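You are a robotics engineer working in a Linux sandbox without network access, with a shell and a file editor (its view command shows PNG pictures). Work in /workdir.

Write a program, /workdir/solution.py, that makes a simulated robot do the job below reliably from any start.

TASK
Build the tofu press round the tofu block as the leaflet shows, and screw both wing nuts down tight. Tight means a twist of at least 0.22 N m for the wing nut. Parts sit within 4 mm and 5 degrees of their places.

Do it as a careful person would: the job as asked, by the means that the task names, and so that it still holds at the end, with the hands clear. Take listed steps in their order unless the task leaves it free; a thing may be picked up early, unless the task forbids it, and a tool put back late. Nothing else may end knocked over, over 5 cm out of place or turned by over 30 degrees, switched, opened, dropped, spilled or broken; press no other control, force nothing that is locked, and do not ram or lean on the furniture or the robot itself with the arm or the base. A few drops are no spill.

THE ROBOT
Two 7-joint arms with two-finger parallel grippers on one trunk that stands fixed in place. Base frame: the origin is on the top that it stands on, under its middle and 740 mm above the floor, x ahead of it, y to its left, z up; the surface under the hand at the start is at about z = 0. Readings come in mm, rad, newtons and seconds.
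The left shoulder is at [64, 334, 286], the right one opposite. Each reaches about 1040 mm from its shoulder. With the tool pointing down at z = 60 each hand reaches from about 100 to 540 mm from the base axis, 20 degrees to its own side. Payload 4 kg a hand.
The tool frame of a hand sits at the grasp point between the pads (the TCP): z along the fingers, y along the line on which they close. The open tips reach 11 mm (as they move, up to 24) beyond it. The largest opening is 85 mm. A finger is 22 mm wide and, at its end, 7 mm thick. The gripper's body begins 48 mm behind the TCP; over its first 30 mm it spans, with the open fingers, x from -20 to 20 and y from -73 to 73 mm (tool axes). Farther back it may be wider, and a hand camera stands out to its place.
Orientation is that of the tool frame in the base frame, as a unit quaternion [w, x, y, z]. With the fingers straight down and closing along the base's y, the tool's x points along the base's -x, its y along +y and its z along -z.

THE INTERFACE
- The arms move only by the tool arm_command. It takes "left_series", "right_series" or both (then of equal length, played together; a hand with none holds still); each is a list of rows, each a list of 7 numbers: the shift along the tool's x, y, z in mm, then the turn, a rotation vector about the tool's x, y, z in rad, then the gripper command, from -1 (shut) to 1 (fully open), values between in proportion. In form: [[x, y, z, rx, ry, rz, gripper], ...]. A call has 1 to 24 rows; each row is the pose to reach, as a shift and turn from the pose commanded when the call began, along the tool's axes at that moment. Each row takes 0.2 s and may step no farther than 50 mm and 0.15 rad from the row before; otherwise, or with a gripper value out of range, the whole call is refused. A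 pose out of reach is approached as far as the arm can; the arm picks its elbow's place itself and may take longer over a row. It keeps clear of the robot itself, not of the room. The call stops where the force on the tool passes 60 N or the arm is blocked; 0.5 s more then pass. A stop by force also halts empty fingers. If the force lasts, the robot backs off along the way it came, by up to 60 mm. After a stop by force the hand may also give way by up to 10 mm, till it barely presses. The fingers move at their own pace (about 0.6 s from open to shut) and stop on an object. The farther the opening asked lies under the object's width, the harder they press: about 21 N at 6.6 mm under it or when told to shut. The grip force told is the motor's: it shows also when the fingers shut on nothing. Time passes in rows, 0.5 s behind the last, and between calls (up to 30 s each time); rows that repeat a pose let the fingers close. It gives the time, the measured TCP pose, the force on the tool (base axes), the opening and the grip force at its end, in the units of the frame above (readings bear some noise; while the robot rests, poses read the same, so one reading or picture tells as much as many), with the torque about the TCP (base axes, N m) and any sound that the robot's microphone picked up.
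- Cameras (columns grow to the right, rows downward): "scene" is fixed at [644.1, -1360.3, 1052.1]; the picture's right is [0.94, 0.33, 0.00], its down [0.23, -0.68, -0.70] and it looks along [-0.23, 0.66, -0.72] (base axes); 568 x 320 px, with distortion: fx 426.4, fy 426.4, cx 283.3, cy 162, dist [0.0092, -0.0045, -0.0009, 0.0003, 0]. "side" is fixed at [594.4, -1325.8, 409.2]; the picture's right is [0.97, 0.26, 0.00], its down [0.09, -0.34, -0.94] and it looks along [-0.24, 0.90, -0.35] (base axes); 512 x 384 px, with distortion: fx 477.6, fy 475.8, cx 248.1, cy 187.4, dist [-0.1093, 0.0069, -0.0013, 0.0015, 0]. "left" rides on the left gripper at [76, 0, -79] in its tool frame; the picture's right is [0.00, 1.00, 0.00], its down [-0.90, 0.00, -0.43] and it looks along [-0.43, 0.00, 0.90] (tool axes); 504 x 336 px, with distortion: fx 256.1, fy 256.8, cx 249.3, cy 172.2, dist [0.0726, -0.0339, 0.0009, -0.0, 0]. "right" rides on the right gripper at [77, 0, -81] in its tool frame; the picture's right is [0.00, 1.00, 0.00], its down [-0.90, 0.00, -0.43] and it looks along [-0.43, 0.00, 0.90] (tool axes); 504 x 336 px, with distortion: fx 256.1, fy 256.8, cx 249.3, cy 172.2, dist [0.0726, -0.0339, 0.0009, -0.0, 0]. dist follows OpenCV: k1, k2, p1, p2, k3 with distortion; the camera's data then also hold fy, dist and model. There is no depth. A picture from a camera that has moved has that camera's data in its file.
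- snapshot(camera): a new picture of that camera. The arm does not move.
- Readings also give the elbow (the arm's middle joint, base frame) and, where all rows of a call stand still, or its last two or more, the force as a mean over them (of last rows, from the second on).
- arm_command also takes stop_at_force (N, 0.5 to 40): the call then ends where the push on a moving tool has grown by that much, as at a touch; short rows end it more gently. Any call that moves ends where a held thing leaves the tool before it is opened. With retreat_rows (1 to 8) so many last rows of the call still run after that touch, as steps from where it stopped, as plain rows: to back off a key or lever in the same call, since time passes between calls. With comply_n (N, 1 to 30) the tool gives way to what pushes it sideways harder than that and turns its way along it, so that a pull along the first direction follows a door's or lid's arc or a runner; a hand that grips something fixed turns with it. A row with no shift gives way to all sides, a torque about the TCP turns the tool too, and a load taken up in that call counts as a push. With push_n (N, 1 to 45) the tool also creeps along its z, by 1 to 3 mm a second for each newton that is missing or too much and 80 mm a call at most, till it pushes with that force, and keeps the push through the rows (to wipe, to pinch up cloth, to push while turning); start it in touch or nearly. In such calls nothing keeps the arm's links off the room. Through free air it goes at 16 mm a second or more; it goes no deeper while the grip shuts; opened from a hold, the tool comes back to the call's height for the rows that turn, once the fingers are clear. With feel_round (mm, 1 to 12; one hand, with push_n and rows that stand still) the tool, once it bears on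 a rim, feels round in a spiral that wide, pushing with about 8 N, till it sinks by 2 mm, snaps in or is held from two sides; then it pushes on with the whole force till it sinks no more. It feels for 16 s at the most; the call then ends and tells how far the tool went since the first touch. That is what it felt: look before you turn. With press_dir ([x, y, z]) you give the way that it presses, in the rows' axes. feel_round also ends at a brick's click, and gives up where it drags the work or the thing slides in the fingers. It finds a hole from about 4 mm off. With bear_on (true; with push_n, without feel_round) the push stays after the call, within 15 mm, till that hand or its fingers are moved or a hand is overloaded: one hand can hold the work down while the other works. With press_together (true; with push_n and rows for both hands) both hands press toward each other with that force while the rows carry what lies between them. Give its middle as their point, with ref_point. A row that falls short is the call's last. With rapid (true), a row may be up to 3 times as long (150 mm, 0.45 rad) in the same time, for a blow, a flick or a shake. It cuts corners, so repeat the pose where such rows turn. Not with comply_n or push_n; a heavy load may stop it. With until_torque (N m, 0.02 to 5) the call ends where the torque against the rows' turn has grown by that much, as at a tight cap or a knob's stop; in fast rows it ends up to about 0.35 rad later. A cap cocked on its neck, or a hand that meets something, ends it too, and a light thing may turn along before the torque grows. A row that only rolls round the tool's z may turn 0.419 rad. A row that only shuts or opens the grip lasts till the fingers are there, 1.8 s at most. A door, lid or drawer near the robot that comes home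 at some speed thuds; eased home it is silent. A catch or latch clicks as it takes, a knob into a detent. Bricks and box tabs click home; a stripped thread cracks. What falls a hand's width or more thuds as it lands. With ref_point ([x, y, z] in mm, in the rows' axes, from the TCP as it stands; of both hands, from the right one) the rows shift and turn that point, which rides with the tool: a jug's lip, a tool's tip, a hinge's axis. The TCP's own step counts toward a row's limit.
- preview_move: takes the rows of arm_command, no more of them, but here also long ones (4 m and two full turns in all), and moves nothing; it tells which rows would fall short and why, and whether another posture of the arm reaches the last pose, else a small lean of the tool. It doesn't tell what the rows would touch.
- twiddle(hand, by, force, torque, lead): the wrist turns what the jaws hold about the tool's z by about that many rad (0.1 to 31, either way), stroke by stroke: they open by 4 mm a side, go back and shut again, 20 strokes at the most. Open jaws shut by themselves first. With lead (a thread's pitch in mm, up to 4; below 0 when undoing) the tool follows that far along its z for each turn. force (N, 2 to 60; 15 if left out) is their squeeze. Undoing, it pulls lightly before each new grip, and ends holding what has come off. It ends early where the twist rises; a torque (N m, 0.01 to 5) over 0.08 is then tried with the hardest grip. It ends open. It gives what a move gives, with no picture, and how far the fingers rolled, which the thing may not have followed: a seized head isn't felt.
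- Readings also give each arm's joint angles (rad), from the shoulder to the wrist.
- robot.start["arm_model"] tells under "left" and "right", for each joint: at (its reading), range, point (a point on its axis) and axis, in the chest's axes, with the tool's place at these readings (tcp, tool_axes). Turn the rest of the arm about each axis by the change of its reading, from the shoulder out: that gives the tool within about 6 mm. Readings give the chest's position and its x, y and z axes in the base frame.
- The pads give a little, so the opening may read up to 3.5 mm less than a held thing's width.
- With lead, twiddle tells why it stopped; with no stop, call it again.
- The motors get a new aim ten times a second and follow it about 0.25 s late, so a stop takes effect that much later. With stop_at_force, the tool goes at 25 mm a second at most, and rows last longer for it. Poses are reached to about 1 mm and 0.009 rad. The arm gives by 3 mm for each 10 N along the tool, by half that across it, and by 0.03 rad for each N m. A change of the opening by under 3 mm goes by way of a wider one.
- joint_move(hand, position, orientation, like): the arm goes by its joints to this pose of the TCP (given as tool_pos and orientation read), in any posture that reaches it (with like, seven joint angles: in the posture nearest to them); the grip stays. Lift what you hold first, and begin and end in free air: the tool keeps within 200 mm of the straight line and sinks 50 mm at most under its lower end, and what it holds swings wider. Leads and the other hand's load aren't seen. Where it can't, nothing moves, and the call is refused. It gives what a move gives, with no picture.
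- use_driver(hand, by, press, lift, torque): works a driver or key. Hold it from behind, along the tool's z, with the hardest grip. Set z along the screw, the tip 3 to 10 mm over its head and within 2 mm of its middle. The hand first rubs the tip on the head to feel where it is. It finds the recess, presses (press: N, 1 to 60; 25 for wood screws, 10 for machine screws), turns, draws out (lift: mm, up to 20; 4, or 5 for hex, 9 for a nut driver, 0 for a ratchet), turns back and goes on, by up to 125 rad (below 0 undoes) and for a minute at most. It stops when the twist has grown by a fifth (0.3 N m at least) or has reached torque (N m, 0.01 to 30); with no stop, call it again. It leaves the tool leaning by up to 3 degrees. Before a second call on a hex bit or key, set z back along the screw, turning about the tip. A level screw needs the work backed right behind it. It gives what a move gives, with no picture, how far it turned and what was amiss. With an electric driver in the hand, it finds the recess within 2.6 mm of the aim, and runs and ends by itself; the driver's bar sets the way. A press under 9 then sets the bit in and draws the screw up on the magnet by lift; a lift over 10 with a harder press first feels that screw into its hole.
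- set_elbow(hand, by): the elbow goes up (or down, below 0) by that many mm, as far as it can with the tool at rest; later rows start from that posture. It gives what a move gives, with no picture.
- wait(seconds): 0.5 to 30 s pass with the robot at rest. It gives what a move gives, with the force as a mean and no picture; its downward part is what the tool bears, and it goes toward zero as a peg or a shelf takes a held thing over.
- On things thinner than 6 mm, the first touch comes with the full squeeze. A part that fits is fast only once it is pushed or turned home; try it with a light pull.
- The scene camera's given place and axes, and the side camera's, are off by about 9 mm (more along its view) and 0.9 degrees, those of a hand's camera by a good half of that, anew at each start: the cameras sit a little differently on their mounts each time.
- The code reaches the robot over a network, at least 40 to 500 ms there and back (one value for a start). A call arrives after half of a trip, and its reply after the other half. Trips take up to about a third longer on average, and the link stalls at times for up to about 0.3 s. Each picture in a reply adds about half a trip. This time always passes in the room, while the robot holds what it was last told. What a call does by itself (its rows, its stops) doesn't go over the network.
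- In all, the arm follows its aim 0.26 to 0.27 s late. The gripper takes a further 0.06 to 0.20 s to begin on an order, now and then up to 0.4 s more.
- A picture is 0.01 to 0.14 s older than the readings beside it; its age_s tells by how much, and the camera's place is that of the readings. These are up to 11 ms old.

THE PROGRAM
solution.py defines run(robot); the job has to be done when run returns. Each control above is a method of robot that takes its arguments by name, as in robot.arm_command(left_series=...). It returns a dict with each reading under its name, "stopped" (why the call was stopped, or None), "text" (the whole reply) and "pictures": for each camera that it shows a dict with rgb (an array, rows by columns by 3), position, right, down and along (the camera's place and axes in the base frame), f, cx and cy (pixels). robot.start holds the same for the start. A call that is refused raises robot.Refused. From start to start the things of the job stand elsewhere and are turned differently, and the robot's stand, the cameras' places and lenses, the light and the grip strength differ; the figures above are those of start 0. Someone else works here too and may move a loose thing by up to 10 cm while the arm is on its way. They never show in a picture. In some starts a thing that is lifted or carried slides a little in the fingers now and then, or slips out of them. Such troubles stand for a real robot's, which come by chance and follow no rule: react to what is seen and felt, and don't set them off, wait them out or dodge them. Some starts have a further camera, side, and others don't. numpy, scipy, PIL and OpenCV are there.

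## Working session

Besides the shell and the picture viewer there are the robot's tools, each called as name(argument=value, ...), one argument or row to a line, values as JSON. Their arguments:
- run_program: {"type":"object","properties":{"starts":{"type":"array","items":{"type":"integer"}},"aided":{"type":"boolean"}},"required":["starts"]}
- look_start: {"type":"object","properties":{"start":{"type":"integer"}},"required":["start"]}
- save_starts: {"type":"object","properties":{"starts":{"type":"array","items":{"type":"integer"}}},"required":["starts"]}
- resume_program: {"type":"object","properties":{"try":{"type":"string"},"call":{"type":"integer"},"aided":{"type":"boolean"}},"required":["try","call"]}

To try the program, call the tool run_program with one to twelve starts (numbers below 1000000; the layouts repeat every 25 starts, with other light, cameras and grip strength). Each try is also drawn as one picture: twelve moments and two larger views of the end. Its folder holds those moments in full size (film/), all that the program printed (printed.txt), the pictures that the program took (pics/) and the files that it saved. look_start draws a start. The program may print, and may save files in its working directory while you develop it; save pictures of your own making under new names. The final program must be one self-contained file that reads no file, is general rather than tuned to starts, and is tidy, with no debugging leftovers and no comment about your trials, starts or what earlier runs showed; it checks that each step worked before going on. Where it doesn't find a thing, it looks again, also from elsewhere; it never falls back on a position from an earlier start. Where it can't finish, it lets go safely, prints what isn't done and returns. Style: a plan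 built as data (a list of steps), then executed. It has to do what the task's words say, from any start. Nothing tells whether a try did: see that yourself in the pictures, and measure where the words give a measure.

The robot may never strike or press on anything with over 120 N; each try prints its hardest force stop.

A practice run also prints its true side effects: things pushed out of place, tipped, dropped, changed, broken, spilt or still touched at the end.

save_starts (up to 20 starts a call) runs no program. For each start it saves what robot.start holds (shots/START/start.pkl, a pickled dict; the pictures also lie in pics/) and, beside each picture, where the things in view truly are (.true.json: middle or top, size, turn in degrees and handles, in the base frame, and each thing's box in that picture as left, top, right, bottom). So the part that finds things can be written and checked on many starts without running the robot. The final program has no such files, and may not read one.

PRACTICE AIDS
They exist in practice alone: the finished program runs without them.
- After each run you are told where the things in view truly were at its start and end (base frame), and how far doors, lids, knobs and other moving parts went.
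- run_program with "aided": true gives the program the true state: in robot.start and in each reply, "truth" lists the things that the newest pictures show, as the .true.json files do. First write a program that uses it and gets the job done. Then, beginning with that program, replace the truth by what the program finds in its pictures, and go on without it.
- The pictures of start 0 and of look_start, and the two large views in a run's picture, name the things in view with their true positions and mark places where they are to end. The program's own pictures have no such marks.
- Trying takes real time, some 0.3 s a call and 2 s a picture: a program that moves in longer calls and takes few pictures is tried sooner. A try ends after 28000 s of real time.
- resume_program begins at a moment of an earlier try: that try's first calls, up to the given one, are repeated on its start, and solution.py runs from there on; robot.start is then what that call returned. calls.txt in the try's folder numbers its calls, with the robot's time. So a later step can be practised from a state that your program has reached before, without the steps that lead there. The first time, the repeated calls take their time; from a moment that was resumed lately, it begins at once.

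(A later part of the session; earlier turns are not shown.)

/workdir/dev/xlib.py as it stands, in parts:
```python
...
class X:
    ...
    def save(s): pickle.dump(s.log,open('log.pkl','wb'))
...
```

```bash
cd /workdir && python3 -c "
from PIL import Image
n=['096_right','100_right','107_right','109_right','120_right','152_right','184_right','221_right','260_right']
ims=[Image.open(f'runs/053_start965/pics/{k}.png') for k in n]
w,h=ims[0].size
s=Image.new('RGB',(w*3,h*3))
for i,m in enumerate(ims): s.paste(m,((i%3)*w,(i//3)*h))
s.save('pics/m965.png')
"; cat src/h_builder.py; cat src/i_plan.py
```

```text
# ---------------------------------------------------------------- building

HELD_FAST = (0.2, 0.2, 0.2, 0.002, 0.003, 0.002)
SLIDING = (0.25, 0.3, 3, 0.002, 0.03, 0.002)
SHOVED = (2, 0.3, 3, 0.002, 0.03, 0.002)
GRIPPED = (1, 1, 1, 0.015, 0.015, 0.015)
TOUCH = 4.0
NUDGES = np.array([(0, 0), (1, 0.5), (-1, -0.5), (0, 1.1), (0, -1.1), (-1, 0.5), (1, -0.5)])
# A long board's leading outer corner against its seat: ahead, outward, up, roll, pitch, and the rows to get there.
CORNER_FIRST = ((-4, 0.5, 26, 0.16, 0.06, 3), (-4, 0, 10, 0.16, 0.06, 2), (-4, -1.2, 8, 0.16, 0.06, 1),
                (-4, -1.2, 2.5, 0.16, 0.06, 3), (-4, 1.6, 2, 0.16, 0.06, 3), (-4, 1, 2, 0, 0.06, 3),
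                (2.2, 0.3, 2, 0, 0.06, 3), (2.2, 0, 1.5, 0, 0, 4))
THREAD_START, PITCH = 137.5, 1.25
FORK, FORK_OPEN = 22, 58    # openings at which the fingers drive a nut's wings, and pass them
STROKE, WOUND_BACK = np.pi + 0.6, 2.4
TIGHT = 0.38                # N m; well over what is asked, for the noise in the readings


class Builder(Surveyor):
    """The skills that put the press together."""

    def __init__(self, robot):
        super().__init__(robot)
        self.attempt = []                       # (arm, tool pose) at both ends of the latest carry
        self.tries = Counter()                  # how often each part has been chosen
        self.doubts = Counter()                 # how often each part has not shown under the hand
        self.origin = self.first_grip = None    # where the held part came from, and how it was held then

    def shows(self, picture, body, *poses):
        """Whether a picture shows a part at one of some poses; one that has been hard to see need show less clearly."""
        seen = best_fit([picture], Body(body.model, body.pose), self.obstacles(body), poses, GRIPPED)
        note(" near", round(seen, 2))  #D
        missed = bool(seen < 0.68 - 0.12 * self.doubts[body])
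        self.doubts[body] += missed
        return not missed

    def drag(self, body):
        """Draw a part that no hand can get round into the open, with the shut fingers on top of it."""
        arm, pose, shift = best_drag(self, body)
        note("NOTE drag", arm.side, show(pose), shift)  #D
        self.trusted(arm).fingers(0)
        self.thwarted.append((arm, pose))
        self.travel(arm, drawn_back(pose, REACH_IN))
        if arm.line(raised(pose, 12), 5, stop_at_force=TOUCH):
            arm.line(raised(pose, -6), 1, stop_at_force=2)
            arm.press([motion(shift * max(row, 0) / 18) @ arm.aim for row in range(-3, 19)], 5)
        body.pose, body.lost = motion(shift) @ body.pose, True

    def take(self, body, plan):
        """Pick a part up with the grasp that `plan` gives for where it lies."""
        grasp, expected = plan(), body.pose
        far = self.locate(self.trusted(grasp.arm) if grasp else self.watcher(body.middle()), body)
        if distance(expected, body.pose) > 1:
            grasp = plan()
        if not grasp:
            self.drag(body)
            raise Trouble(f"the {body.model.name} had to be drawn into the open first")
        arm = self.trusted(grasp.arm)
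        note(" grasp", arm.side, round(grasp.cost, 1), str(round(np.degrees(np.arccos(-grasp.tool[2, 2])))) + 'L' * int(abs(grasp.tool[2, 1]) > .01), grasp.hold.width)  #D
        width = grasp.hold.width
        arm.fingers(width + FINGER_ROOM)
        self.thwarted.append((arm, body.pose @ grasp.tool))
        self.travel(arm, drawn_back(body.pose @ grasp.tool, HOVER))
        near = arm.picture()
        if not self.shows(near, body, body.pose):
            raise Trouble(f"the {body.model.name} does not show under the hand")
        fit([far, near], [body], self.obstacles())
        arm.line(body.pose @ grasp.tool, 5, stop_at_force=TOUCH)
        if distance(arm.pose, body.pose @ grasp.tool) > 3:
            raise Trouble(f"the fingers did not get down beside the {body.model.name}")
        if body.model is NUT and keeled(body.pose):     # one wing lies flat: the tips have to reach right down
            arm.line(raised(arm.aim, -7), 1, stop_at_force=2)
        arm.fingers(width - grasp.hold.squeeze)
        note(" shut", arm.opening, arm.force)  #D
        miss = inverse(arm.pose) @ body.pose @ grasp.tool
        grip = motion(miss[:3, 3] * (1, 0, 1), turn_of(miss) * (0, 1, 0)) @ inverse(grasp.carried)
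        felt = (width + arm.width) / 2 < arm.opening < width + 3 + 0.4 * distance(grasp.tool, grasp.carried)
        if not (felt and self.shows(arm.picture(), body, arm.pose @ grip, body.pose)):
            arm.fingers(width + FINGER_ROOM)
            raise Trouble(f"the fingers did not close properly on the {body.model.name}")
        self.attempt = [self.thwarted.pop(), (arm, grasp.goal @ grasp.carried)]
        self.stand.load = [board for board in self.stand.load if board is not body]
        self.origin, self.first_grip = body.pose, grip
        arm.held, arm.grip, arm.clasp = body, grip, arm.opening
        arm.line(raised(arm.aim, HOVER), 8)
        return grasp

    def check_grip(self, arm):
        """See, against two backgrounds, how far the held part has slid and swung in the fingers. Gives a picture."""
        body, here, hand = arm.held, arm.aim, hand_spheres(round(arm.opening), 16.0)
        sides = [raised(here @ frame(x), 15) for x in (-8, 8)]
        arm.line(max(sides, key=lambda pose: clearance(placed(pose, hand), self.obstacles(body), 30)))
        aside = arm.picture()
        arm.line(here)
        picture = arm.picture()
        aside.given, aside.tool = picture.given, picture.tool
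        body.pose = pose_in_hand([aside, picture], body.model, self.first_grip)
        note(" slip", show(inverse(arm.pose @ self.first_grip) @ body.pose), *DEBUG.pop(), arm.opening)  #D
        arm.grip = inverse(arm.pose) @ body.pose
        return picture

    @staticmethod
    def let_go(arm):
        body, arm.held = arm.held, None
        arm.fingers(arm.opening + FINGER_ROOM)
        arm.line(drawn_back(arm.aim, HOVER), 8)
        return body

    def put_down(self, arm, place):
        """Set the held part down outside the press."""
        self.travel(arm, tool_for(arm, place, z=HOVER))
        self.check_grip(arm)
        in_slot = arm.held.model in (LONG, SHORT) and 3 < place[2, 3] < 10
        if not lower_in(arm, place, 10 * in_slot, 1.5):
            arm.line(tool_for(arm, place), 3, stop_at_force=TOUCH)
        self.let_go(arm).pose = place

    def next_part(self, model, place):
        """The loose part of a kind that lies nearest to a place, any lost one having been found first."""
        def loose():
            return [body for body in self.things if body.model is model and (body.lost or body not in self.base.load)]

        def rank(body):
            way = apart(body.pose, place)
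            return min(way, 60), self.tries[body] // 2, body in self.stand.load, way

        if not loose() and model in LOOSE_THINGS:
            self.search(model)
        for body in loose():
            if body.lost:
                built = [part for part in self.base.load if not part.lost]
                self.recover(body, place)
                if self.base.load != built:
                    raise Trouble("a long side board has been upset")
        if not loose():
            raise Trouble(f"no {model.name} is to be seen")
        body = min(loose(), key=rank)
        self.tries[body] += 1
        return body

    def relay(self, body, grasp, place):
        """Set a part down where its grasp leads, and see how it comes to lie."""
        self.put_down(grasp.arm, grasp.goal)
        if tilt_of(grasp.goal) > 0.1:
            self.recover(body, place)

    def clear_press(self, chosen):
        """Take whatever lies loose on the press off it, but for the part that goes in next."""
        for body in self.things:
            over = (beyond(BASE.bounds, apply(inverse(self.base.pose), body.middle())[:, None]) < 0).all()
            loose = body.model in HOLDS and not body.lost and body not in self.base.load
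            if over and loose and body is not chosen:
                self.relay(body, self.take(body, lambda: relay_grasp(self, body)), body.pose)

    def fit_part(self, step):
        """Take a part to its seat, by way of the table if need be, and see that it sits there. Gives the part."""
        def direct():
            return best_grasp(self, body, ways_of(HOLDS[body.model]), goals, rise)

        def plan():
            return not keeled(body.pose) and direct() or relay_grasp(self, body, goals, rise) or direct()

        body = self.next_part(step.model, self.base.pose @ step.seat)
        self.clear_press(body)
        turns = np.arange(12) * np.pi / 6 if body.model is NUT else (0, np.pi)
        seats, rise = [step.seat @ frame(yaw=yaw) for yaw in turns], max(step.hover + 15, HOVER)
        for carries_left in range(6, -1, -1):
            goals = [self.base.pose @ seat for seat in seats]
            if sits_at(body, goals[0]):
                self.base.load.append(body)
                return body
            if not carries_left:
                raise Trouble(f"the {body.model.name} gets no nearer to its place")
            grasp = self.take(body, plan)
            seat = next((seat for seat, goal in zip(seats, goals) if goal is grasp.goal), None)
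            if seat is None:
                self.relay(body, grasp, goals[0])
            else:
                self.put_in(grasp.arm, step, seat)
                self.check_seat(grasp.arm, body, seat)

    def put_in(self, arm, step, seat):
        """Bring the held part over its seat, look at both, put it in and let go."""
        self.travel(arm, tool_for(arm, self.base.pose @ seat, z=step.hover))
        for spread in (1, 1, 2):
            picture = self.check_grip(arm)
            if not self.walls_stand([picture]):
                raise Trouble("a long side board has been upset")
            if not self.follow([picture], self.base):
                self.put_down(arm, self.origin)
                self.locate(arm, self.base)
                raise Trouble("the press has been moved")
            place = self.base.pose @ seat
            self.adjust(arm, tool_for(arm, place, z=step.hover))
            if step.insert(arm, place, step.entry, spread * step.play, seat):
                self.let_go(arm).pose = place
                return
            arm.line(raised(arm.aim, step.hover - proud(arm, place)), 4)
        raise Trouble(f"the {arm.held.model.name} does not go in")

    def check_seat(self, arm, body, seat):
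        for heading in (None, yaw_of(self.base.pose) - 1, yaw_of(self.base.pose) - 2.2):
            picture = self.look(arm, body.middle(), CLOSE_LOOK, heading)
            self.follow([picture], self.base)
            seen = best_fit([picture], body, self.obstacles(), [self.base.pose @ seat], ON_TABLE)
            note(" set", show(inverse(self.base.pose @ seat) @ body.pose)[[0, 1, 5]], round(seen, 2))  #D
            if seen > CLEARLY and sits_at(body, self.base.pose @ seat):
                return
            body.pose = self.base.pose @ seat
        body.lost = True
        raise Trouble(f"the {body.model.name} does not sit in its place")

    def fork_for(self, nut):
        """An arm that can spin its fingers round a nut, and its most upright pose there with the wrist wound back."""
        choices = []
        for arm, lean, swerve in product(self.arms, np.arange(0, 0.3, 0.03), (0, -1.5, 1.5, np.pi)):
            outward = nut.pose[:3, 3] - arm.chain.shoulder
            heading = np.arctan2(outward[1], outward[0])
            tips = frame(*nut.pose[:3, 3] + (0, 0, 7), heading + swerve) @ motion(rotation=(0, -lean, 0))
            pose = tips @ FINGERS_DOWN @ frame(z=-tip_reach(FORK), yaw=swerve + np.pi / 2)
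            angles = arm.chain.solve(pose)
            if angles is not None:
                choices.append((lean + 0.1 * (not arm.mount.known), arm, pose @ frame(yaw=angles[6] - WOUND_BACK)))
        obstacles = [body for body in self.obstacles() if body is not self.base and body not in self.base.load]
        for _, arm, pose in sorted(choices, key=lambda choice: choice[0]):
            swept = [placed(pose @ frame(yaw=roll), hand_spheres(FORK_OPEN, 16.0)) for roll in np.arange(0, 5, 0.4)]
            if arm.chain.solve(raised(pose, 30)) is not None and clearance(np.vstack(swept), obstacles, 12) >= 12:
                return arm, pose
        raise Trouble("no hand has room to turn the wing nut")

    def screw_down(self, step):
        """Spin a nut down its rod with the fingers astride its hub, then pull it tight. Gives the nut."""
        nut = min(self.base.load, key=lambda part: apart(part.pose, self.base.pose @ step.seat))
        arm = self.trusted(self.fork_for(nut)[0])
        self.follow([self.look(arm, nut.middle(), CLOSE_LOOK)], self.base)
        nut.pose = frame(*(self.base.pose @ step.seat)[:2, 3], nut.pose[2, 3], yaw_of(nut.pose))
        arm, fork = self.fork_for(nut)
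        roll = (yaw_of(fork) - yaw_of(nut.pose) - np.pi / 2) % np.pi
        note(" fork", arm.side, np.degrees(np.arccos(-fork[2, 2])).round(), roll)  #D
        arm.fingers(FORK_OPEN)
        self.travel(arm, raised(fork @ frame(yaw=roll), 30))
        if not arm.line(fork @ frame(yaw=roll), 4, stop_at_force=TOUCH):
            nut.lost = True
            raise Trouble("the fingers did not get down beside the wing nut")
        for _ in range(24):
            arm.fingers(FORK)
            if arm.opening > FORK + 8:
                roll = (roll + np.pi / 2) % np.pi
            elif drive(arm, fork):
                break
            else:
                sunk = min(PITCH / 2, nut.pose[2, 3] - BAR_TOP)
                roll, fork, nut.pose = 0, raised(fork, -sunk), raised(nut.pose, -sunk)
            arm.fingers(FORK_OPEN)
            arm.roll(roll - rolled(arm, fork))
            arm.line(fork @ frame(yaw=roll))
        else:
            nut.lost = True
            raise Trouble("the wing nut does not come tight")
        note(" tight after", _, arm.moment)  #D
        wings = yaw_of(inverse(self.base.pose) @ arm.pose) + np.pi / 2 + 0.7
        arm.fingers(FORK_OPEN)
        arm.line(raised(arm.aim, 30), 8)
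        if nut.pose[2, 3] > BAR_TOP + 4:
            raise Trouble("the wing nut jams before it is down")
        self.check_seat(arm, nut, step.seat @ frame(yaw=wings))
        return nut

    def vary(self, failures):
        """Go about a step with other grasps and from other views once it has failed more than once."""
        self.veer = 0.7 * max(failures - 1, 0)
        self.thwarted = self.thwarted + self.attempt * (failures > 1) if failures else []
        self.attempt = []

    def back_off(self):
        """Put back whatever a hand holds, or else set it down where it is, and lift the hands clear."""
        for arm in self.arms:
            with suppress(Trouble):
                if arm.held:
                    self.thwarted += self.attempt
                    self.put_down(arm, self.origin)
            with suppress(Trouble):
                if arm.held:
                    arm.line(raised(arm.aim, -arm.held.pose[2, 3]), 5, stop_at_force=TOUCH)
                    self.let_go(arm).lost = True
            with suppress(Trouble):
                back, tall = drawn_back(arm.aim, HOVER), [body for body in self.obstacles() if body.model.tall]
                angles = arm.chain.solve(back, 0)
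                if arm.pose[2, 3] < CRUISE + HOVER and (angles is None or clearance(arm.spheres(angles), tall, 1) > 0):
                    arm.line(back, 8)

    def stand_clear(self, _):
        for arm in self.arms:
            self.park(arm)


def pose_in_hand(pictures, model, grip):
    """Where a part is that was gripped so; it counts as moved in the fingers only if that shows much better."""
    def outcome(play, shoves, pitches, slides=(0, 3, 6, 10)):
        guesses = [pads @ motion((x, 0, -slide), (0, pitch, 0)) @ inverse(pads) @ expected
                   for x, pitch, slide in product(shoves, pitches, slides)]
        return best_fit(pictures, body, [], guesses, play, inverse(expected) @ pads), body.pose

    tool = pictures[-1].tool
    expected, pads = tool @ grip, frame(*apply(tool, (0, 0, 12)), np.arctan2(-tool[0, 1], tool[1, 1]))
    body, swings = Body(model, expected), (0, -0.04, 0.04, -0.1, 0.1)
    unmoved, fast = outcome(HELD_FAST, [0], [0], [0])
    seen, slid = outcome(SLIDING, [0], swings) if unmoved < 0.83 else (unmoved, fast)
    DEBUG.append((round(unmoved, 2), round(seen, 2)))  #D
    if max(seen, unmoved) < 0.68:
        for mishap in ((SLIDING, [0], (-0.17, 0.17)), (SHOVED, (-2, 2, -5, 5), swings)):
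            clear, pose = outcome(*mishap)
            if clear > 0.85:
                return pose
    return slid if seen > max(unmoved + 0.17, 0.6) else fast if unmoved > 0.5 else expected


def sits_at(body, place):
    """Whether a part is in a place; a nut is so anywhere on the thread, however turned."""
    miss = inverse(place) @ body.pose
    if body.model is NUT:
        return norm(miss[:2, 3]) < 2.8 and abs(miss[2, 3]) < 10 and tilt_of(miss) < 0.05
    slack = 2.0 if body.model is LONG else 2.8
    return norm(miss[:3, 3]) < slack and np.hypot(wrap(yaw_of(miss), np.pi), tilt_of(miss)) < 0.05


def tool_for(arm, place, x=0.0, y=0.0, z=0.0):
    """The tool's pose that puts the held part beside a place and above it."""
    return raised(place @ frame(x, y), z) @ inverse(arm.grip)


def proud(arm, place):
    return (arm.pose @ arm.grip)[2, 3] - place[2, 3]


def state(word, arm, place):  #D
    note("  " + word, show(inverse(place) @ arm.pose @ arm.grip), arm.force, str(arm.stopped)[30:40])  #D
def lower_in(arm, place, entry, play, seat=None):
    """Lower the held part; where it meets a rim at the height `entry`, lift it and try a little to the side."""
    if not arm.line(tool_for(arm, place, z=entry + 4), 4, stop_at_force=3) and proud(arm, place) > entry + 5:
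        state("early", arm, place)  #D
        return False
    for x, y in play * NUDGES:
        arm.line(tool_for(arm, place, x, y, entry + 4), stop_at_force=TOUCH)
        arm.line(tool_for(arm, place, x, y, max(entry - 6, -3)), 1, stop_at_force=2.5)
        if 1.5 < proud(arm, place) < entry - 3:
            arm.line(tool_for(arm, place, x / 2, y / 2, -3), 3, stop_at_force=6)
        state("peck", arm, place)  #D
        if proud(arm, place) < (np.clip(entry / 2, 2.5, 5) if entry else 4):
            return True
        arm.line(tool_for(arm, place, x, y, entry + 4), 4)
    return False


def rolled(arm, fork):
    return (yaw_of(inverse(fork) @ arm.aim) + 0.5) % (2 * np.pi) - 0.5


def drive(arm, fork):
    """Turn a nut through one stroke, and on in small steps once it bites. Tells whether it is tight."""
    for _ in range(4):
        if arm.roll(STROKE - rolled(arm, fork), until_torque=0.15):
            note("  stroke", arm.angles.round(2), arm.force, arm.moment)  #D
            break
        twists = [arm.moment[2]]
        while rolled(arm, fork) < STROKE + 0.8 and (len(twists) < 9 or np.mean(twists[-3:]) > 0.06):
            arm.play([arm.aim @ frame(yaw=0.04)] * 3)
            twists.append(arm.moment[2])
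            if min(twists[-2:]) > TIGHT:
                note("  twists", twists, arm.force, arm.opening)  #D
                return True
        note("  false stop", twists)  #D
    return False


def slot_in(arm, place, entry, play, seat):
    """Set one corner of a long board into its groove, slide it to the walls and lower the rest."""
    ahead, outward = np.sign(seat[0, 0]), np.sign(seat[1, 1] * seat[1, 3])
    corner = motion((82 * ahead, 6 * outward, 0))
    poses = [arm.aim]
    for x, y, z, roll, pitch, rows in CORNER_FIRST:
        lean = motion((ahead * x, outward * y, z), (0, ahead * pitch, 0)) @ motion(rotation=(-outward * roll, 0, 0))
        goal = tool_for(arm, place @ corner @ lean @ inverse(corner))
        poses += [between(poses[-1], goal, (row + 1) / rows) for row in range(rows)]
    arm.play(poses[1:] + [tool_for(arm, place, ahead * play, 0, 0.5)], stop_at_force=10)
    state("in", arm, place)  #D
    arm.press([arm.aim] * 6, 6)
    state("pushed", arm, place)  #D
    return proud(arm, place) < entry / 2 and norm(turn_of(inverse(place) @ arm.held.pose)) < 0.05


# -------------------------------------------------------------------- plan

# For a part: its seat in the base's frame, how far above that it meets what guides it, how far above
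# it is held for a last look, how far aside it tries again, and the way it is put in.
Step = namedtuple("Step", "title skill model seat entry hover play insert", defaults=(None,) * 5 + (lower_in,))
ACROSS = np.pi / 2
ATTEMPTS = 10

PLAN = [
    Step("find the parts", Builder.survey),
    Step("set the drain board on the dowels", Builder.fit_part, DRAIN, frame(z=22), 9, 30, 1.5),
    Step("lay the tofu on the drain board", Builder.fit_part, TOFU, frame(z=38), 0, 25, 0),
    Step("stand the far long board in its groove", Builder.fit_part, LONG, frame(0, 36, 16), 6, 45, 0.7, slot_in),
    Step("stand the near long board in its groove", Builder.fit_part, LONG, frame(0, -36, 16), 6, 45, 0.7, slot_in),
    Step("slot the first short board over them", Builder.fit_part, SHORT, frame(61, 0, 22, ACROSS), 34, 84, 0.8),
    Step("slot the second short board over them", Builder.fit_part, SHORT, frame(-61, 0, 22, ACROSS), 34, 84, 0.8),
    Step("lay the lid on the tofu", Builder.fit_part, LID, frame(z=74), 16, 40, 1.0),
    Step("slide the cross bar over the rods", Builder.fit_part, BAR, frame(z=114), 28, 52, 1.8),
    Step("put the first wing nut on its rod", Builder.fit_part, NUT, frame(ROD_X, 0, THREAD_START), 4.5, 30, 1.2),
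    Step("screw the first wing nut down tight", Builder.screw_down, NUT, frame(ROD_X, 0, BAR_TOP)),
    Step("put the second wing nut on its rod", Builder.fit_part, NUT, frame(-ROD_X, 0, THREAD_START), 4.5, 30, 1.2),
    Step("screw the second wing nut down tight", Builder.screw_down, NUT, frame(-ROD_X, 0, BAR_TOP)),
    Step("take the hands away", Builder.stand_clear),
]


def steps_left(builder, done):
    """The steps not done yet, and those whose part has left its place since."""
    for title in [title for title, part in done.items() if part and (part.lost or part not in builder.base.load)]:
        del done[title]
    return [step for step in PLAN if step.title not in done]


def run(robot):
    builder, done, failures = Builder(robot), {}, Counter()
    while (left := steps_left(builder, done)) and failures[left[0].title] < ATTEMPTS:
        step = left[0]
        note(step.title)  #D
        builder.vary(failures[step.title])
        try:
            done[step.title] = step.skill(builder, step)
        except (Trouble, ArithmeticError, LookupError, ValueError, cv2.error) as trouble:
            note("TROUBLE", trouble if isinstance(trouble, Trouble) else "CRASH " + traceback.format_exc())  #D
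            print(f"{step.title}: {trouble}")
            failures[step.title] += 1
            builder.back_off()
    if left:
        with suppress(Trouble):
            builder.stand_clear(left[-1])
        print("Not done:", "; ".join(step.title for step in left))
    else:
        print("The press is built and both wing nuts are tight.")
```

View /workdir/pics/m965.png

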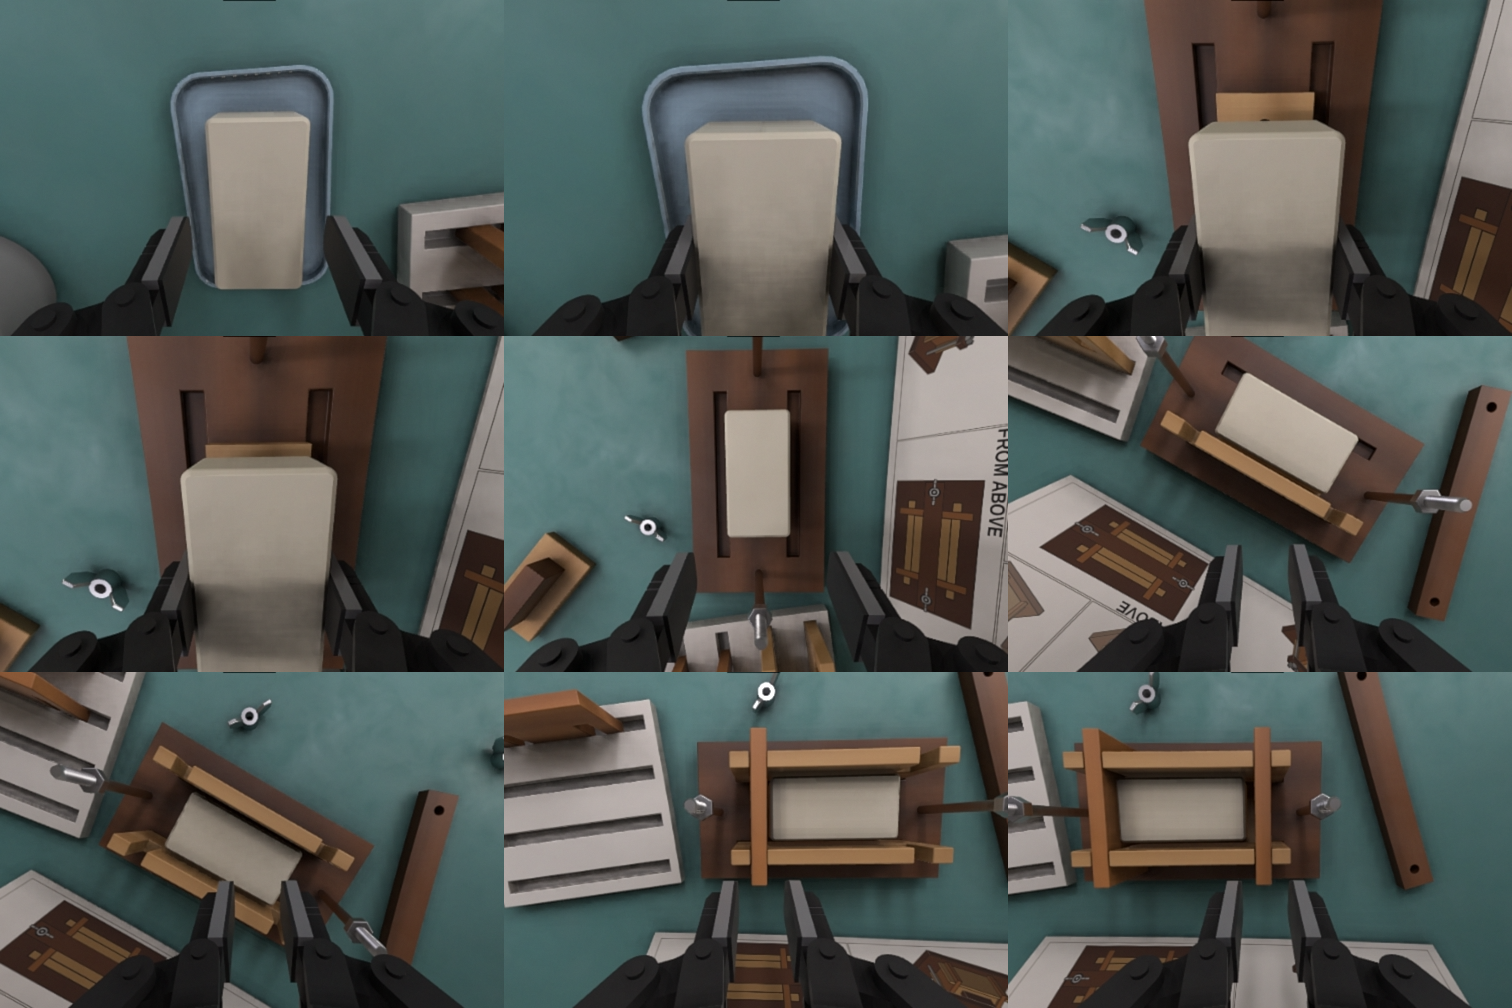

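```bash
cd /workdir && cat src/b_vision.py; cat dev/state.py
```

```text
# ---------------------------------------------------------------- pictures

ON_TABLE = (30, 30, 1e-3, 1e-6, 1e-6, 0.5)      # how freely a fit may shift and turn a body
MOUNT_PLAY = (8, 8, 8, 0.012, 0.012, 0.012)
UNSURE_VIEW = (30, 30, 8, 0.01, 0.01, 0.5)
TABLE_TONES = (-0.32, 0.02, 4.6)
LATTICE = np.array(list(product(np.linspace(0, 1, 9), np.linspace(0, 1, 5), np.linspace(0, 1, 17))))


class Mount:
    """The correction from a camera's given place to its true one."""

    def __init__(self):
        self.correction, self.known = np.eye(4), False


class Picture:
    """A camera's picture with its lens and place; for a hand camera also the tool's state."""

    def __init__(self, data, mount, tool=None, opening=None):
        self.mount, self.tool, self.opening = mount, tool, opening
        self.rgb = np.asarray(data["rgb"], np.float32)
        self.light = (self.rgb / 200) ** 2.2
        self.focal = np.array([data["f"], data.get("fy", data["f"])])
        self.centre = np.array([data["cx"], data["cy"]])
        self.lens = np.array(data.get("dist", np.zeros(5)), float)
        self.given = camera_pose(data)

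    @property
    def pose(self):
        return self.given @ self.mount.correction

    def project(self, points):
        """The pixels of points; those out of the lens's range come out far off the picture."""
        local = apply(inverse(self.pose), points)
        depth = np.maximum(local[..., 2], 1e-3)
        x, y = np.clip(local[..., 0] / depth, -2, 2), np.clip(local[..., 1] / depth, -2, 2)
        k1, k2, p1, p2, k3 = self.lens
        r = np.minimum(x * x + y * y, 1.7)
        gain = 1 + r * (k1 + r * (k2 + r * k3))
        bent = np.stack([x * gain + 2 * p1 * x * y + p2 * (r + 2 * x * x),
                         y * gain + 2 * p2 * x * y + p1 * (r + 2 * y * y)], -1)
        return bent * self.focal + self.centre

    def rays(self):
        """Per pixel, the direction in which it looks, in the camera's frame."""
        bent = (np.dstack(np.indices(self.rgb.shape[:2])[::-1]) - self.centre) / self.focal
        flat = cv2.undistortPoints(bent.reshape(-1, 1, 2), np.eye(3), self.lens).reshape(bent.shape)
        rays = np.dstack([flat, np.ones(flat.shape[:2])])
        return rays / norm(rays)[..., None]

    @cached_property
    def tones(self):
        """Per pixel, against the table top: how much redder, how much yellower and how much brighter it is."""
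        red, green, blue = np.log(cv2.GaussianBlur(self.rgb, (0, 0), 0.7) + 6).transpose(2, 0, 1)
        tones = np.dstack([red - green, green - blue, green])
        lit = tones[green > np.median(green) - 0.6]
        table = lit[lit[:, 0] < min(np.percentile(lit[:, 0], 4) + 0.1, -0.05)]
        return tones - np.float32(np.median(table, 0) if len(table) > 1000 else TABLE_TONES)

    @cached_property
    def tabletop(self):
        """Per pixel, from 0 to 1, how much it looks like the bare table."""
        return np.clip(1.5 - 5 * self.tones[..., 0], 0, 1)

    def covered(self, pose, boxes, grow=0.0):
        """A mask of the pixels that boxes cover."""
        mask = np.zeros(self.rgb.shape[:2], np.uint8)
        for box in boxes:
            pixels = self.project(apply(pose, box[:3] - grow + LATTICE * (box[3:] - box[:3] + 2 * grow)))
            pixels = pixels[(np.abs(pixels - self.centre) < self.focal * (1.25, 0.95)).all(1)]
            if len(pixels):
                cv2.fillConvexPoly(mask, cv2.convexHull(np.rint(8 * pixels).astype(np.int32)), 1, shift=3)
        return mask

    @cached_property
    def unblocked(self):
        """A mask of the pixels that the hand's own fingers leave free."""
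        mask = np.pad(np.ones(np.subtract(self.rgb.shape[:2], 8), np.uint8), 4)
        if self.tool is not None:
            fingers = [box for box in finger_boxes(round(self.opening)) if box[5] > -55]
            mask &= 1 - self.covered(self.tool, fingers, 0.5 if self.mount.known else 9.0)
        return mask

    def edges_of(self, body, others):
        """The body's edge samples that show clear of each other, with their pixels and normals."""
        edges, eye = body.shape.edges, self.pose[:3, 3]
        points = apply(body.pose, edges[:, :3])
        pixels = self.project(points)
        along = self.project(apply(body.pose, edges[:, :3] + edges[:, 3:])) - pixels
        scale = norm(along) + 1e-9
        keep = (sample(self.unblocked, pixels, cv2.INTER_NEAREST) > 0) & (scale * norm(points - eye) > 60)
        for other in {body, *others}:
            if other.model is not LEAFLET or other is not body:
                keep[keep] = ~hidden(points[keep], eye, other.pose, other.shape.boxes, -0.45 if other is body else -0.1)
        edges, pixels, scale, along = edges[keep], pixels[keep], scale[keep], (along / scale[:, None])[keep]
        normals = along[:, ::-1] * (1, -1)
        across = np.abs(normals @ pixels.T - (normals * pixels).sum(1)[:, None])
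        beside = np.abs(along @ pixels.T - (along * pixels).sum(1)[:, None])
        offset = edges[:, None, :3] - edges[None, :, :3]
        distinct = norm(np.cross(offset, edges[:, None, 3:])) > 2.5
        twins = (across < 2.2) & (beside < 1 + 0.6 * EDGE_SPACING * scale[:, None]) & (np.abs(along @ along.T) > 0.97)
        return edges[:, :3], pixels, normals, ~(twins & distinct).any(1)

    def contrast(self, pixels, normals, offsets):
        """How steeply the light changes at offsets along the normals, and how strong that looks there."""
        centres = pixels[:, None] + normals[:, None] * offsets[:, None]
        step, side = 0.75 * normals[:, None], normals[:, None, ::-1] * (1, -1)
        ahead, behind = (sum(sample(self.light, points + k * side, cv2.INTER_CUBIC) for k in (-1, 0, 1)) / 3
                         for points in (centres + step, centres - step))
        steepness = norm(ahead - behind)
        return steepness, 64 * steepness / np.maximum((ahead + behind).mean(2) / 2, 0.0063) ** 0.77

    def slopes(self, pose, points, normals):
        """How far edge pixels move along their normals as a frame that carries them, and as the camera, moves."""
        relative, points = inverse(self.pose) @ pose, apply(inverse(pose), points)
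        local = apply(relative, points)
        pull = normals * self.focal / local[:, 2:]
        pull = np.column_stack([pull, -(pull * local[:, :2]).sum(1) / local[:, 2]])
        own = pull @ relative[:3, :3]
        return np.hstack([own, np.cross(points, own)]), -np.hstack([pull, np.cross(local, pull)])

    def nearest_edges(self, pixels, normals, reach):
        """For each pixel the offset of the likeliest edge within reach, and whether there is one."""
        offsets = np.arange(-reach - 0.25, reach + 0.3, 0.25)
        steepness, strength = self.contrast(pixels, normals, offsets)
        before, middle, after = steepness[:, :-2], steepness[:, 1:-1], steepness[:, 2:]
        merit = strength[:, 1:-1] * ((middle > before) & (middle >= after)) * np.exp(-(offsets[1:-1] / reach) ** 2)
        best = np.arange(len(pixels)), merit.argmax(1)
        fine = 0.125 * (before - after)[best] / np.minimum((before - 2 * middle + after)[best], -1e-9)
        return offsets[1:-1][best[1]] + np.clip(fine, -0.25, 0.25), merit[best] > 7


def camera_pose(data):
    axes = np.column_stack([data["right"], data["down"], data["along"]])
    return motion(data["position"], turn_of(axes))


def sample(image, pixels, method=cv2.INTER_LINEAR):
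    shape = pixels.shape[:-1] + image.shape[2:]
    if pixels.size == 0:
        return np.zeros(shape, image.dtype)
    grid = pixels.reshape(len(pixels), -1, 2).astype(np.float32)
    return cv2.remap(image, grid, None, method).reshape(shape)


def sightings(pictures, body, others):
    """For each picture, the edges that it should show of a body and its load; the points in the base frame."""
    for picture, part in product(pictures, [body, *body.load]):
        points, *rest = picture.edges_of(part, [body, *body.load, *others])
        if len(points):
            yield picture, apply(part.pose, points), *rest


def snap(pictures, body, others, reach, swing):
    """Shift and turn a body on the table to where its edges show best."""
    origin = levelled(body.pose)
    shifts = np.linspace(-reach, reach, 21)
    moves = np.array(list(product(shifts, shifts, np.linspace(-swing, swing, 13))), np.float32)
    offsets = np.arange(-40, 40.1)
    merit = np.zeros(len(moves))
    for picture, points, pixels, normals, _ in sightings(pictures, body, others):
        slopes = picture.slopes(origin, points, normals)[0][:, (0, 1, 5)].astype(np.float32)
        spread = max(0.5, 0.05 * reach * np.median(norm(slopes[:, :2])))
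        strength = cv2.GaussianBlur(np.minimum(picture.contrast(pixels, normals, offsets)[1], 45), (9, 1), spread)
        filled = sum(picture.covered(other.pose, other.model.boxes) for other in {body, *body.load, *others})
        ahead, behind = (sample(filled, pixels + way * normals, cv2.INTER_NEAREST) > 0 for way in (3, -3))
        bare = sample(picture.tabletop - 0.5, pixels[:, None] + normals[:, None] * offsets[:, None])
        border = cv2.filter2D(bare, -1, np.sign(np.arange(-10, 11.0))[None])
        strength += 4 * border * (1.0 * behind - ahead)[:, None]
        strength = cv2.resize(strength, (243, len(points)), interpolation=cv2.INTER_CUBIC)
        index = np.clip(3 * slopes @ moves.T + 121.5, 0, 242).astype(np.intp)
        merit += np.take_along_axis(strength, index, 1).sum(0)
    if merit.any():
        x, y, yaw = moves[np.argmax(merit * (1 - 0.02 * norm(moves / (reach, reach, swing))))]
        body.move(origin @ frame(x, y, 0, yaw) @ inverse(origin) @ body.pose)


def fit(pictures, bodies, others, play=ON_TABLE, pivot=None, mount=None, reaches=(3, 2, 1.5)):
    """Refine the poses of bodies, and a camera's mount if given, from the edges in pictures.

    `play` is how far each body may be off in the six ways to move about `pivot`, a frame within its own
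    that is level unless given.
    """
    pivots = [inverse(body.pose) @ levelled(body.pose) if pivot is None else pivot for body in bodies]
    stiffness = 1 / np.array(list(play) * len(bodies) + list(MOUNT_PLAY)) ** 2
    moved = np.zeros(len(stiffness))
    for reach in reaches:
        rows, misses, trust = [], [], []
        for index, body in enumerate(bodies):
            for picture, points, pixels, normals, clear in sightings(pictures, body, [*bodies, *others]):
                offsets, found = picture.nearest_edges(pixels, normals, reach)
                of_body, of_camera = picture.slopes(body.pose @ pivots[index], points, normals)
                row = np.zeros((len(points), len(moved)))
                row[:, 6 * index:6 * index + 6] = of_body
                row[:, -6:] = of_camera * (picture.mount is mount)
                rows.append(row)
                misses.append(offsets)
                trust.append(found * np.where(clear, 1, 0.1))
        if not rows:
            return
        rows, misses, trust, step = np.vstack(rows), np.concatenate(misses), np.concatenate(trust), 0 * moved
        for scale in np.geomspace(reach, max(0.3, reach / 6), 8):
            weighted = rows.T * trust / (1 + ((misses - rows @ step) / scale) ** 2)
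            step = np.linalg.solve(weighted @ rows + np.diag(stiffness), weighted @ misses - stiffness * moved)
        moved += step
        for body, pivot, move in zip(bodies, pivots, step.reshape(-1, 6)):
            body.move(body.pose @ pivot @ motion(move[:3], move[3:]) @ inverse(pivot))
        if mount is not None:
            mount.correction = mount.correction @ motion(step[-6:-3], step[-3:])


def support(pictures, body, others):
    """The share of a body's visible edges that show where they should, long and cross edges counting alike."""
    hits, totals = np.zeros(2), np.zeros(2)
    for picture, points, pixels, normals, clear in sightings(pictures, body, others):
        offsets, found = picture.nearest_edges(pixels, normals, 3.0)
        slack = 0.6 + 0.3 * picture.focal[0] / norm(points - picture.pose[:3, 3])
        crosswise = np.abs(normals @ np.linalg.eigh(normals.T @ normals)[1][:, 1]) < 0.6
        hits += np.bincount(crosswise, found & (np.abs(offsets) < slack + ~clear), 2)
        totals += np.bincount(crosswise, minlength=2)
    weights = np.minimum(totals, 0.15 * totals.sum())
    return weights @ (hits / np.maximum(totals, 8)) / max(weights.sum(), 1)


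def calibrate(pictures, bodies, others):
    """Find a camera's mount from its pictures of the same bodies, led by the first of them."""
    mount, lead, start = pictures[0].mount, bodies[0], bodies[0].pose
    seen = []
    for picture in pictures:
        snap([picture], lead, others, 30, 0.08)
        fit([picture], [lead], others, UNSURE_VIEW, reaches=(5, 4, 3, 2))
        marks, pixels, *_ = picture.edges_of(lead, others)
        if len(marks) > 150 and support([picture], lead, others) > 0.5:
            seen.append((picture, marks[::8], pixels[::8]))
        lead.move(start)
    if not seen:
        raise Trouble(f"no picture shows the {lead.model.name} clearly")

    def misses(values):
        mount.correction = motion(values[:3], values[3:6])
        lead.move(start @ frame(*values[6:8], 0, values[8]))
        offsets = np.vstack([picture.project(apply(lead.pose, marks)) - pixels for picture, marks, pixels in seen])
        return np.append(0.3 * offsets, values[:6] / MOUNT_PLAY)

    misses(least_squares(misses, np.zeros(9), x_scale=(*MOUNT_PLAY, 8, 8, 0.02), loss="soft_l1").x)
    mount.known = True
    for body in bodies[1:]:
        snap(pictures, body, others, 20, 0.1)
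    fit(pictures, bodies, others, mount=mount, reaches=(3, 2, 1.5, 1.5))


def rebuild(room,run,pic):
    """room state as known at picture `pic` of a run"""
    L=pickle.load(open(f'/workdir/runs/{run}/log.pkl','rb'));BY={m.name:m for m in NAMES.values()};l=L['log'][pic]
    for a in room.arms: a.mount.correction=L['mounts'][a.side];a.mount.known=not np.allclose(a.mount.correction,np.eye(4))
    room.things=[Body(BY[n],p) for n,p in l[5]]
    room.base,room.stand=([b for b in room.things if b.model is m][0] for m in(BASE,STAND))
    room.base.load=[b for b in room.things if b.pose[2,3]>12 and tilt_of(b.pose)<.1 and apart(b.pose,room.base.pose)<105]
    room.stand.load=[b for b in room.things if b.model in(LONG,SHORT) and b.pose[2,3]<8]
    E=[float(x.split()[-1]) for x in open(f'/workdir/runs/{run}/notes.txt') if ' wall ' in x and 'NOTE' not in x][-3:] or [680,400,700]
    B=[p for l_ in L['log'][min(8,pic):] for n,p in l_[5] if n==BASE.name][0]
    if abs(yaw_of(inverse(B)@room.base.pose))>2: B=B@frame(yaw=np.pi)
    room.walls=[Body(WALL,B@frame(*frame(yaw=y)[:3,1]*e,y)) for y,e in zip((-np.pi/2,0,np.pi/2),E)]
    room.spots=apply(B,[(x,y,0) for x in np.arange(-E[2]+100,E[0]-99,40) for y in np.arange(-340,E[1]-99,40)])
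    return L
def offline(run,pic):
    class R: pass
    o=R();o.start=pickle.load(open(f'/workdir/runs/{run}/log.pkl','rb'))['start'];room=Builder(o);L=rebuild(room,run,pic);l=L['log'][pic]
    for a in room.arms:
        if a.side==l[0]: a.pose=a.aim=l[2];a.opening=l[3];a.angles=a.chain.solve(a.pose,-.1);arm=a
        else:
            out=room.homes[a][:2,3]-a.chain.shoulder[:2];a.angles=np.array([0,*PARKED,0.]);a.angles[0]=a.chain.senses[0]*np.arctan2(out[1],out[0]);a.pose=a.aim=a.chain.forward(a.angles)[2];room.parked.add(a)
    return room,arm
def gaps(room,arm,q):
    s=arm.spheres(q);o=room.other(arm);b=o.spheres(o.angles,45.)
    G={f'{x.model.name}':round(clearance(s,[x],99)) for x in sorted(room.obstacles(arm.held),key=lambda x:-clearance(s,[x],99))};G['other']=round((cdist(s[:,:3],b[:,:3])-s[:,3:]-b[:,3]).min())-19
    return {k:v for k,v in G.items() if v<16}
```

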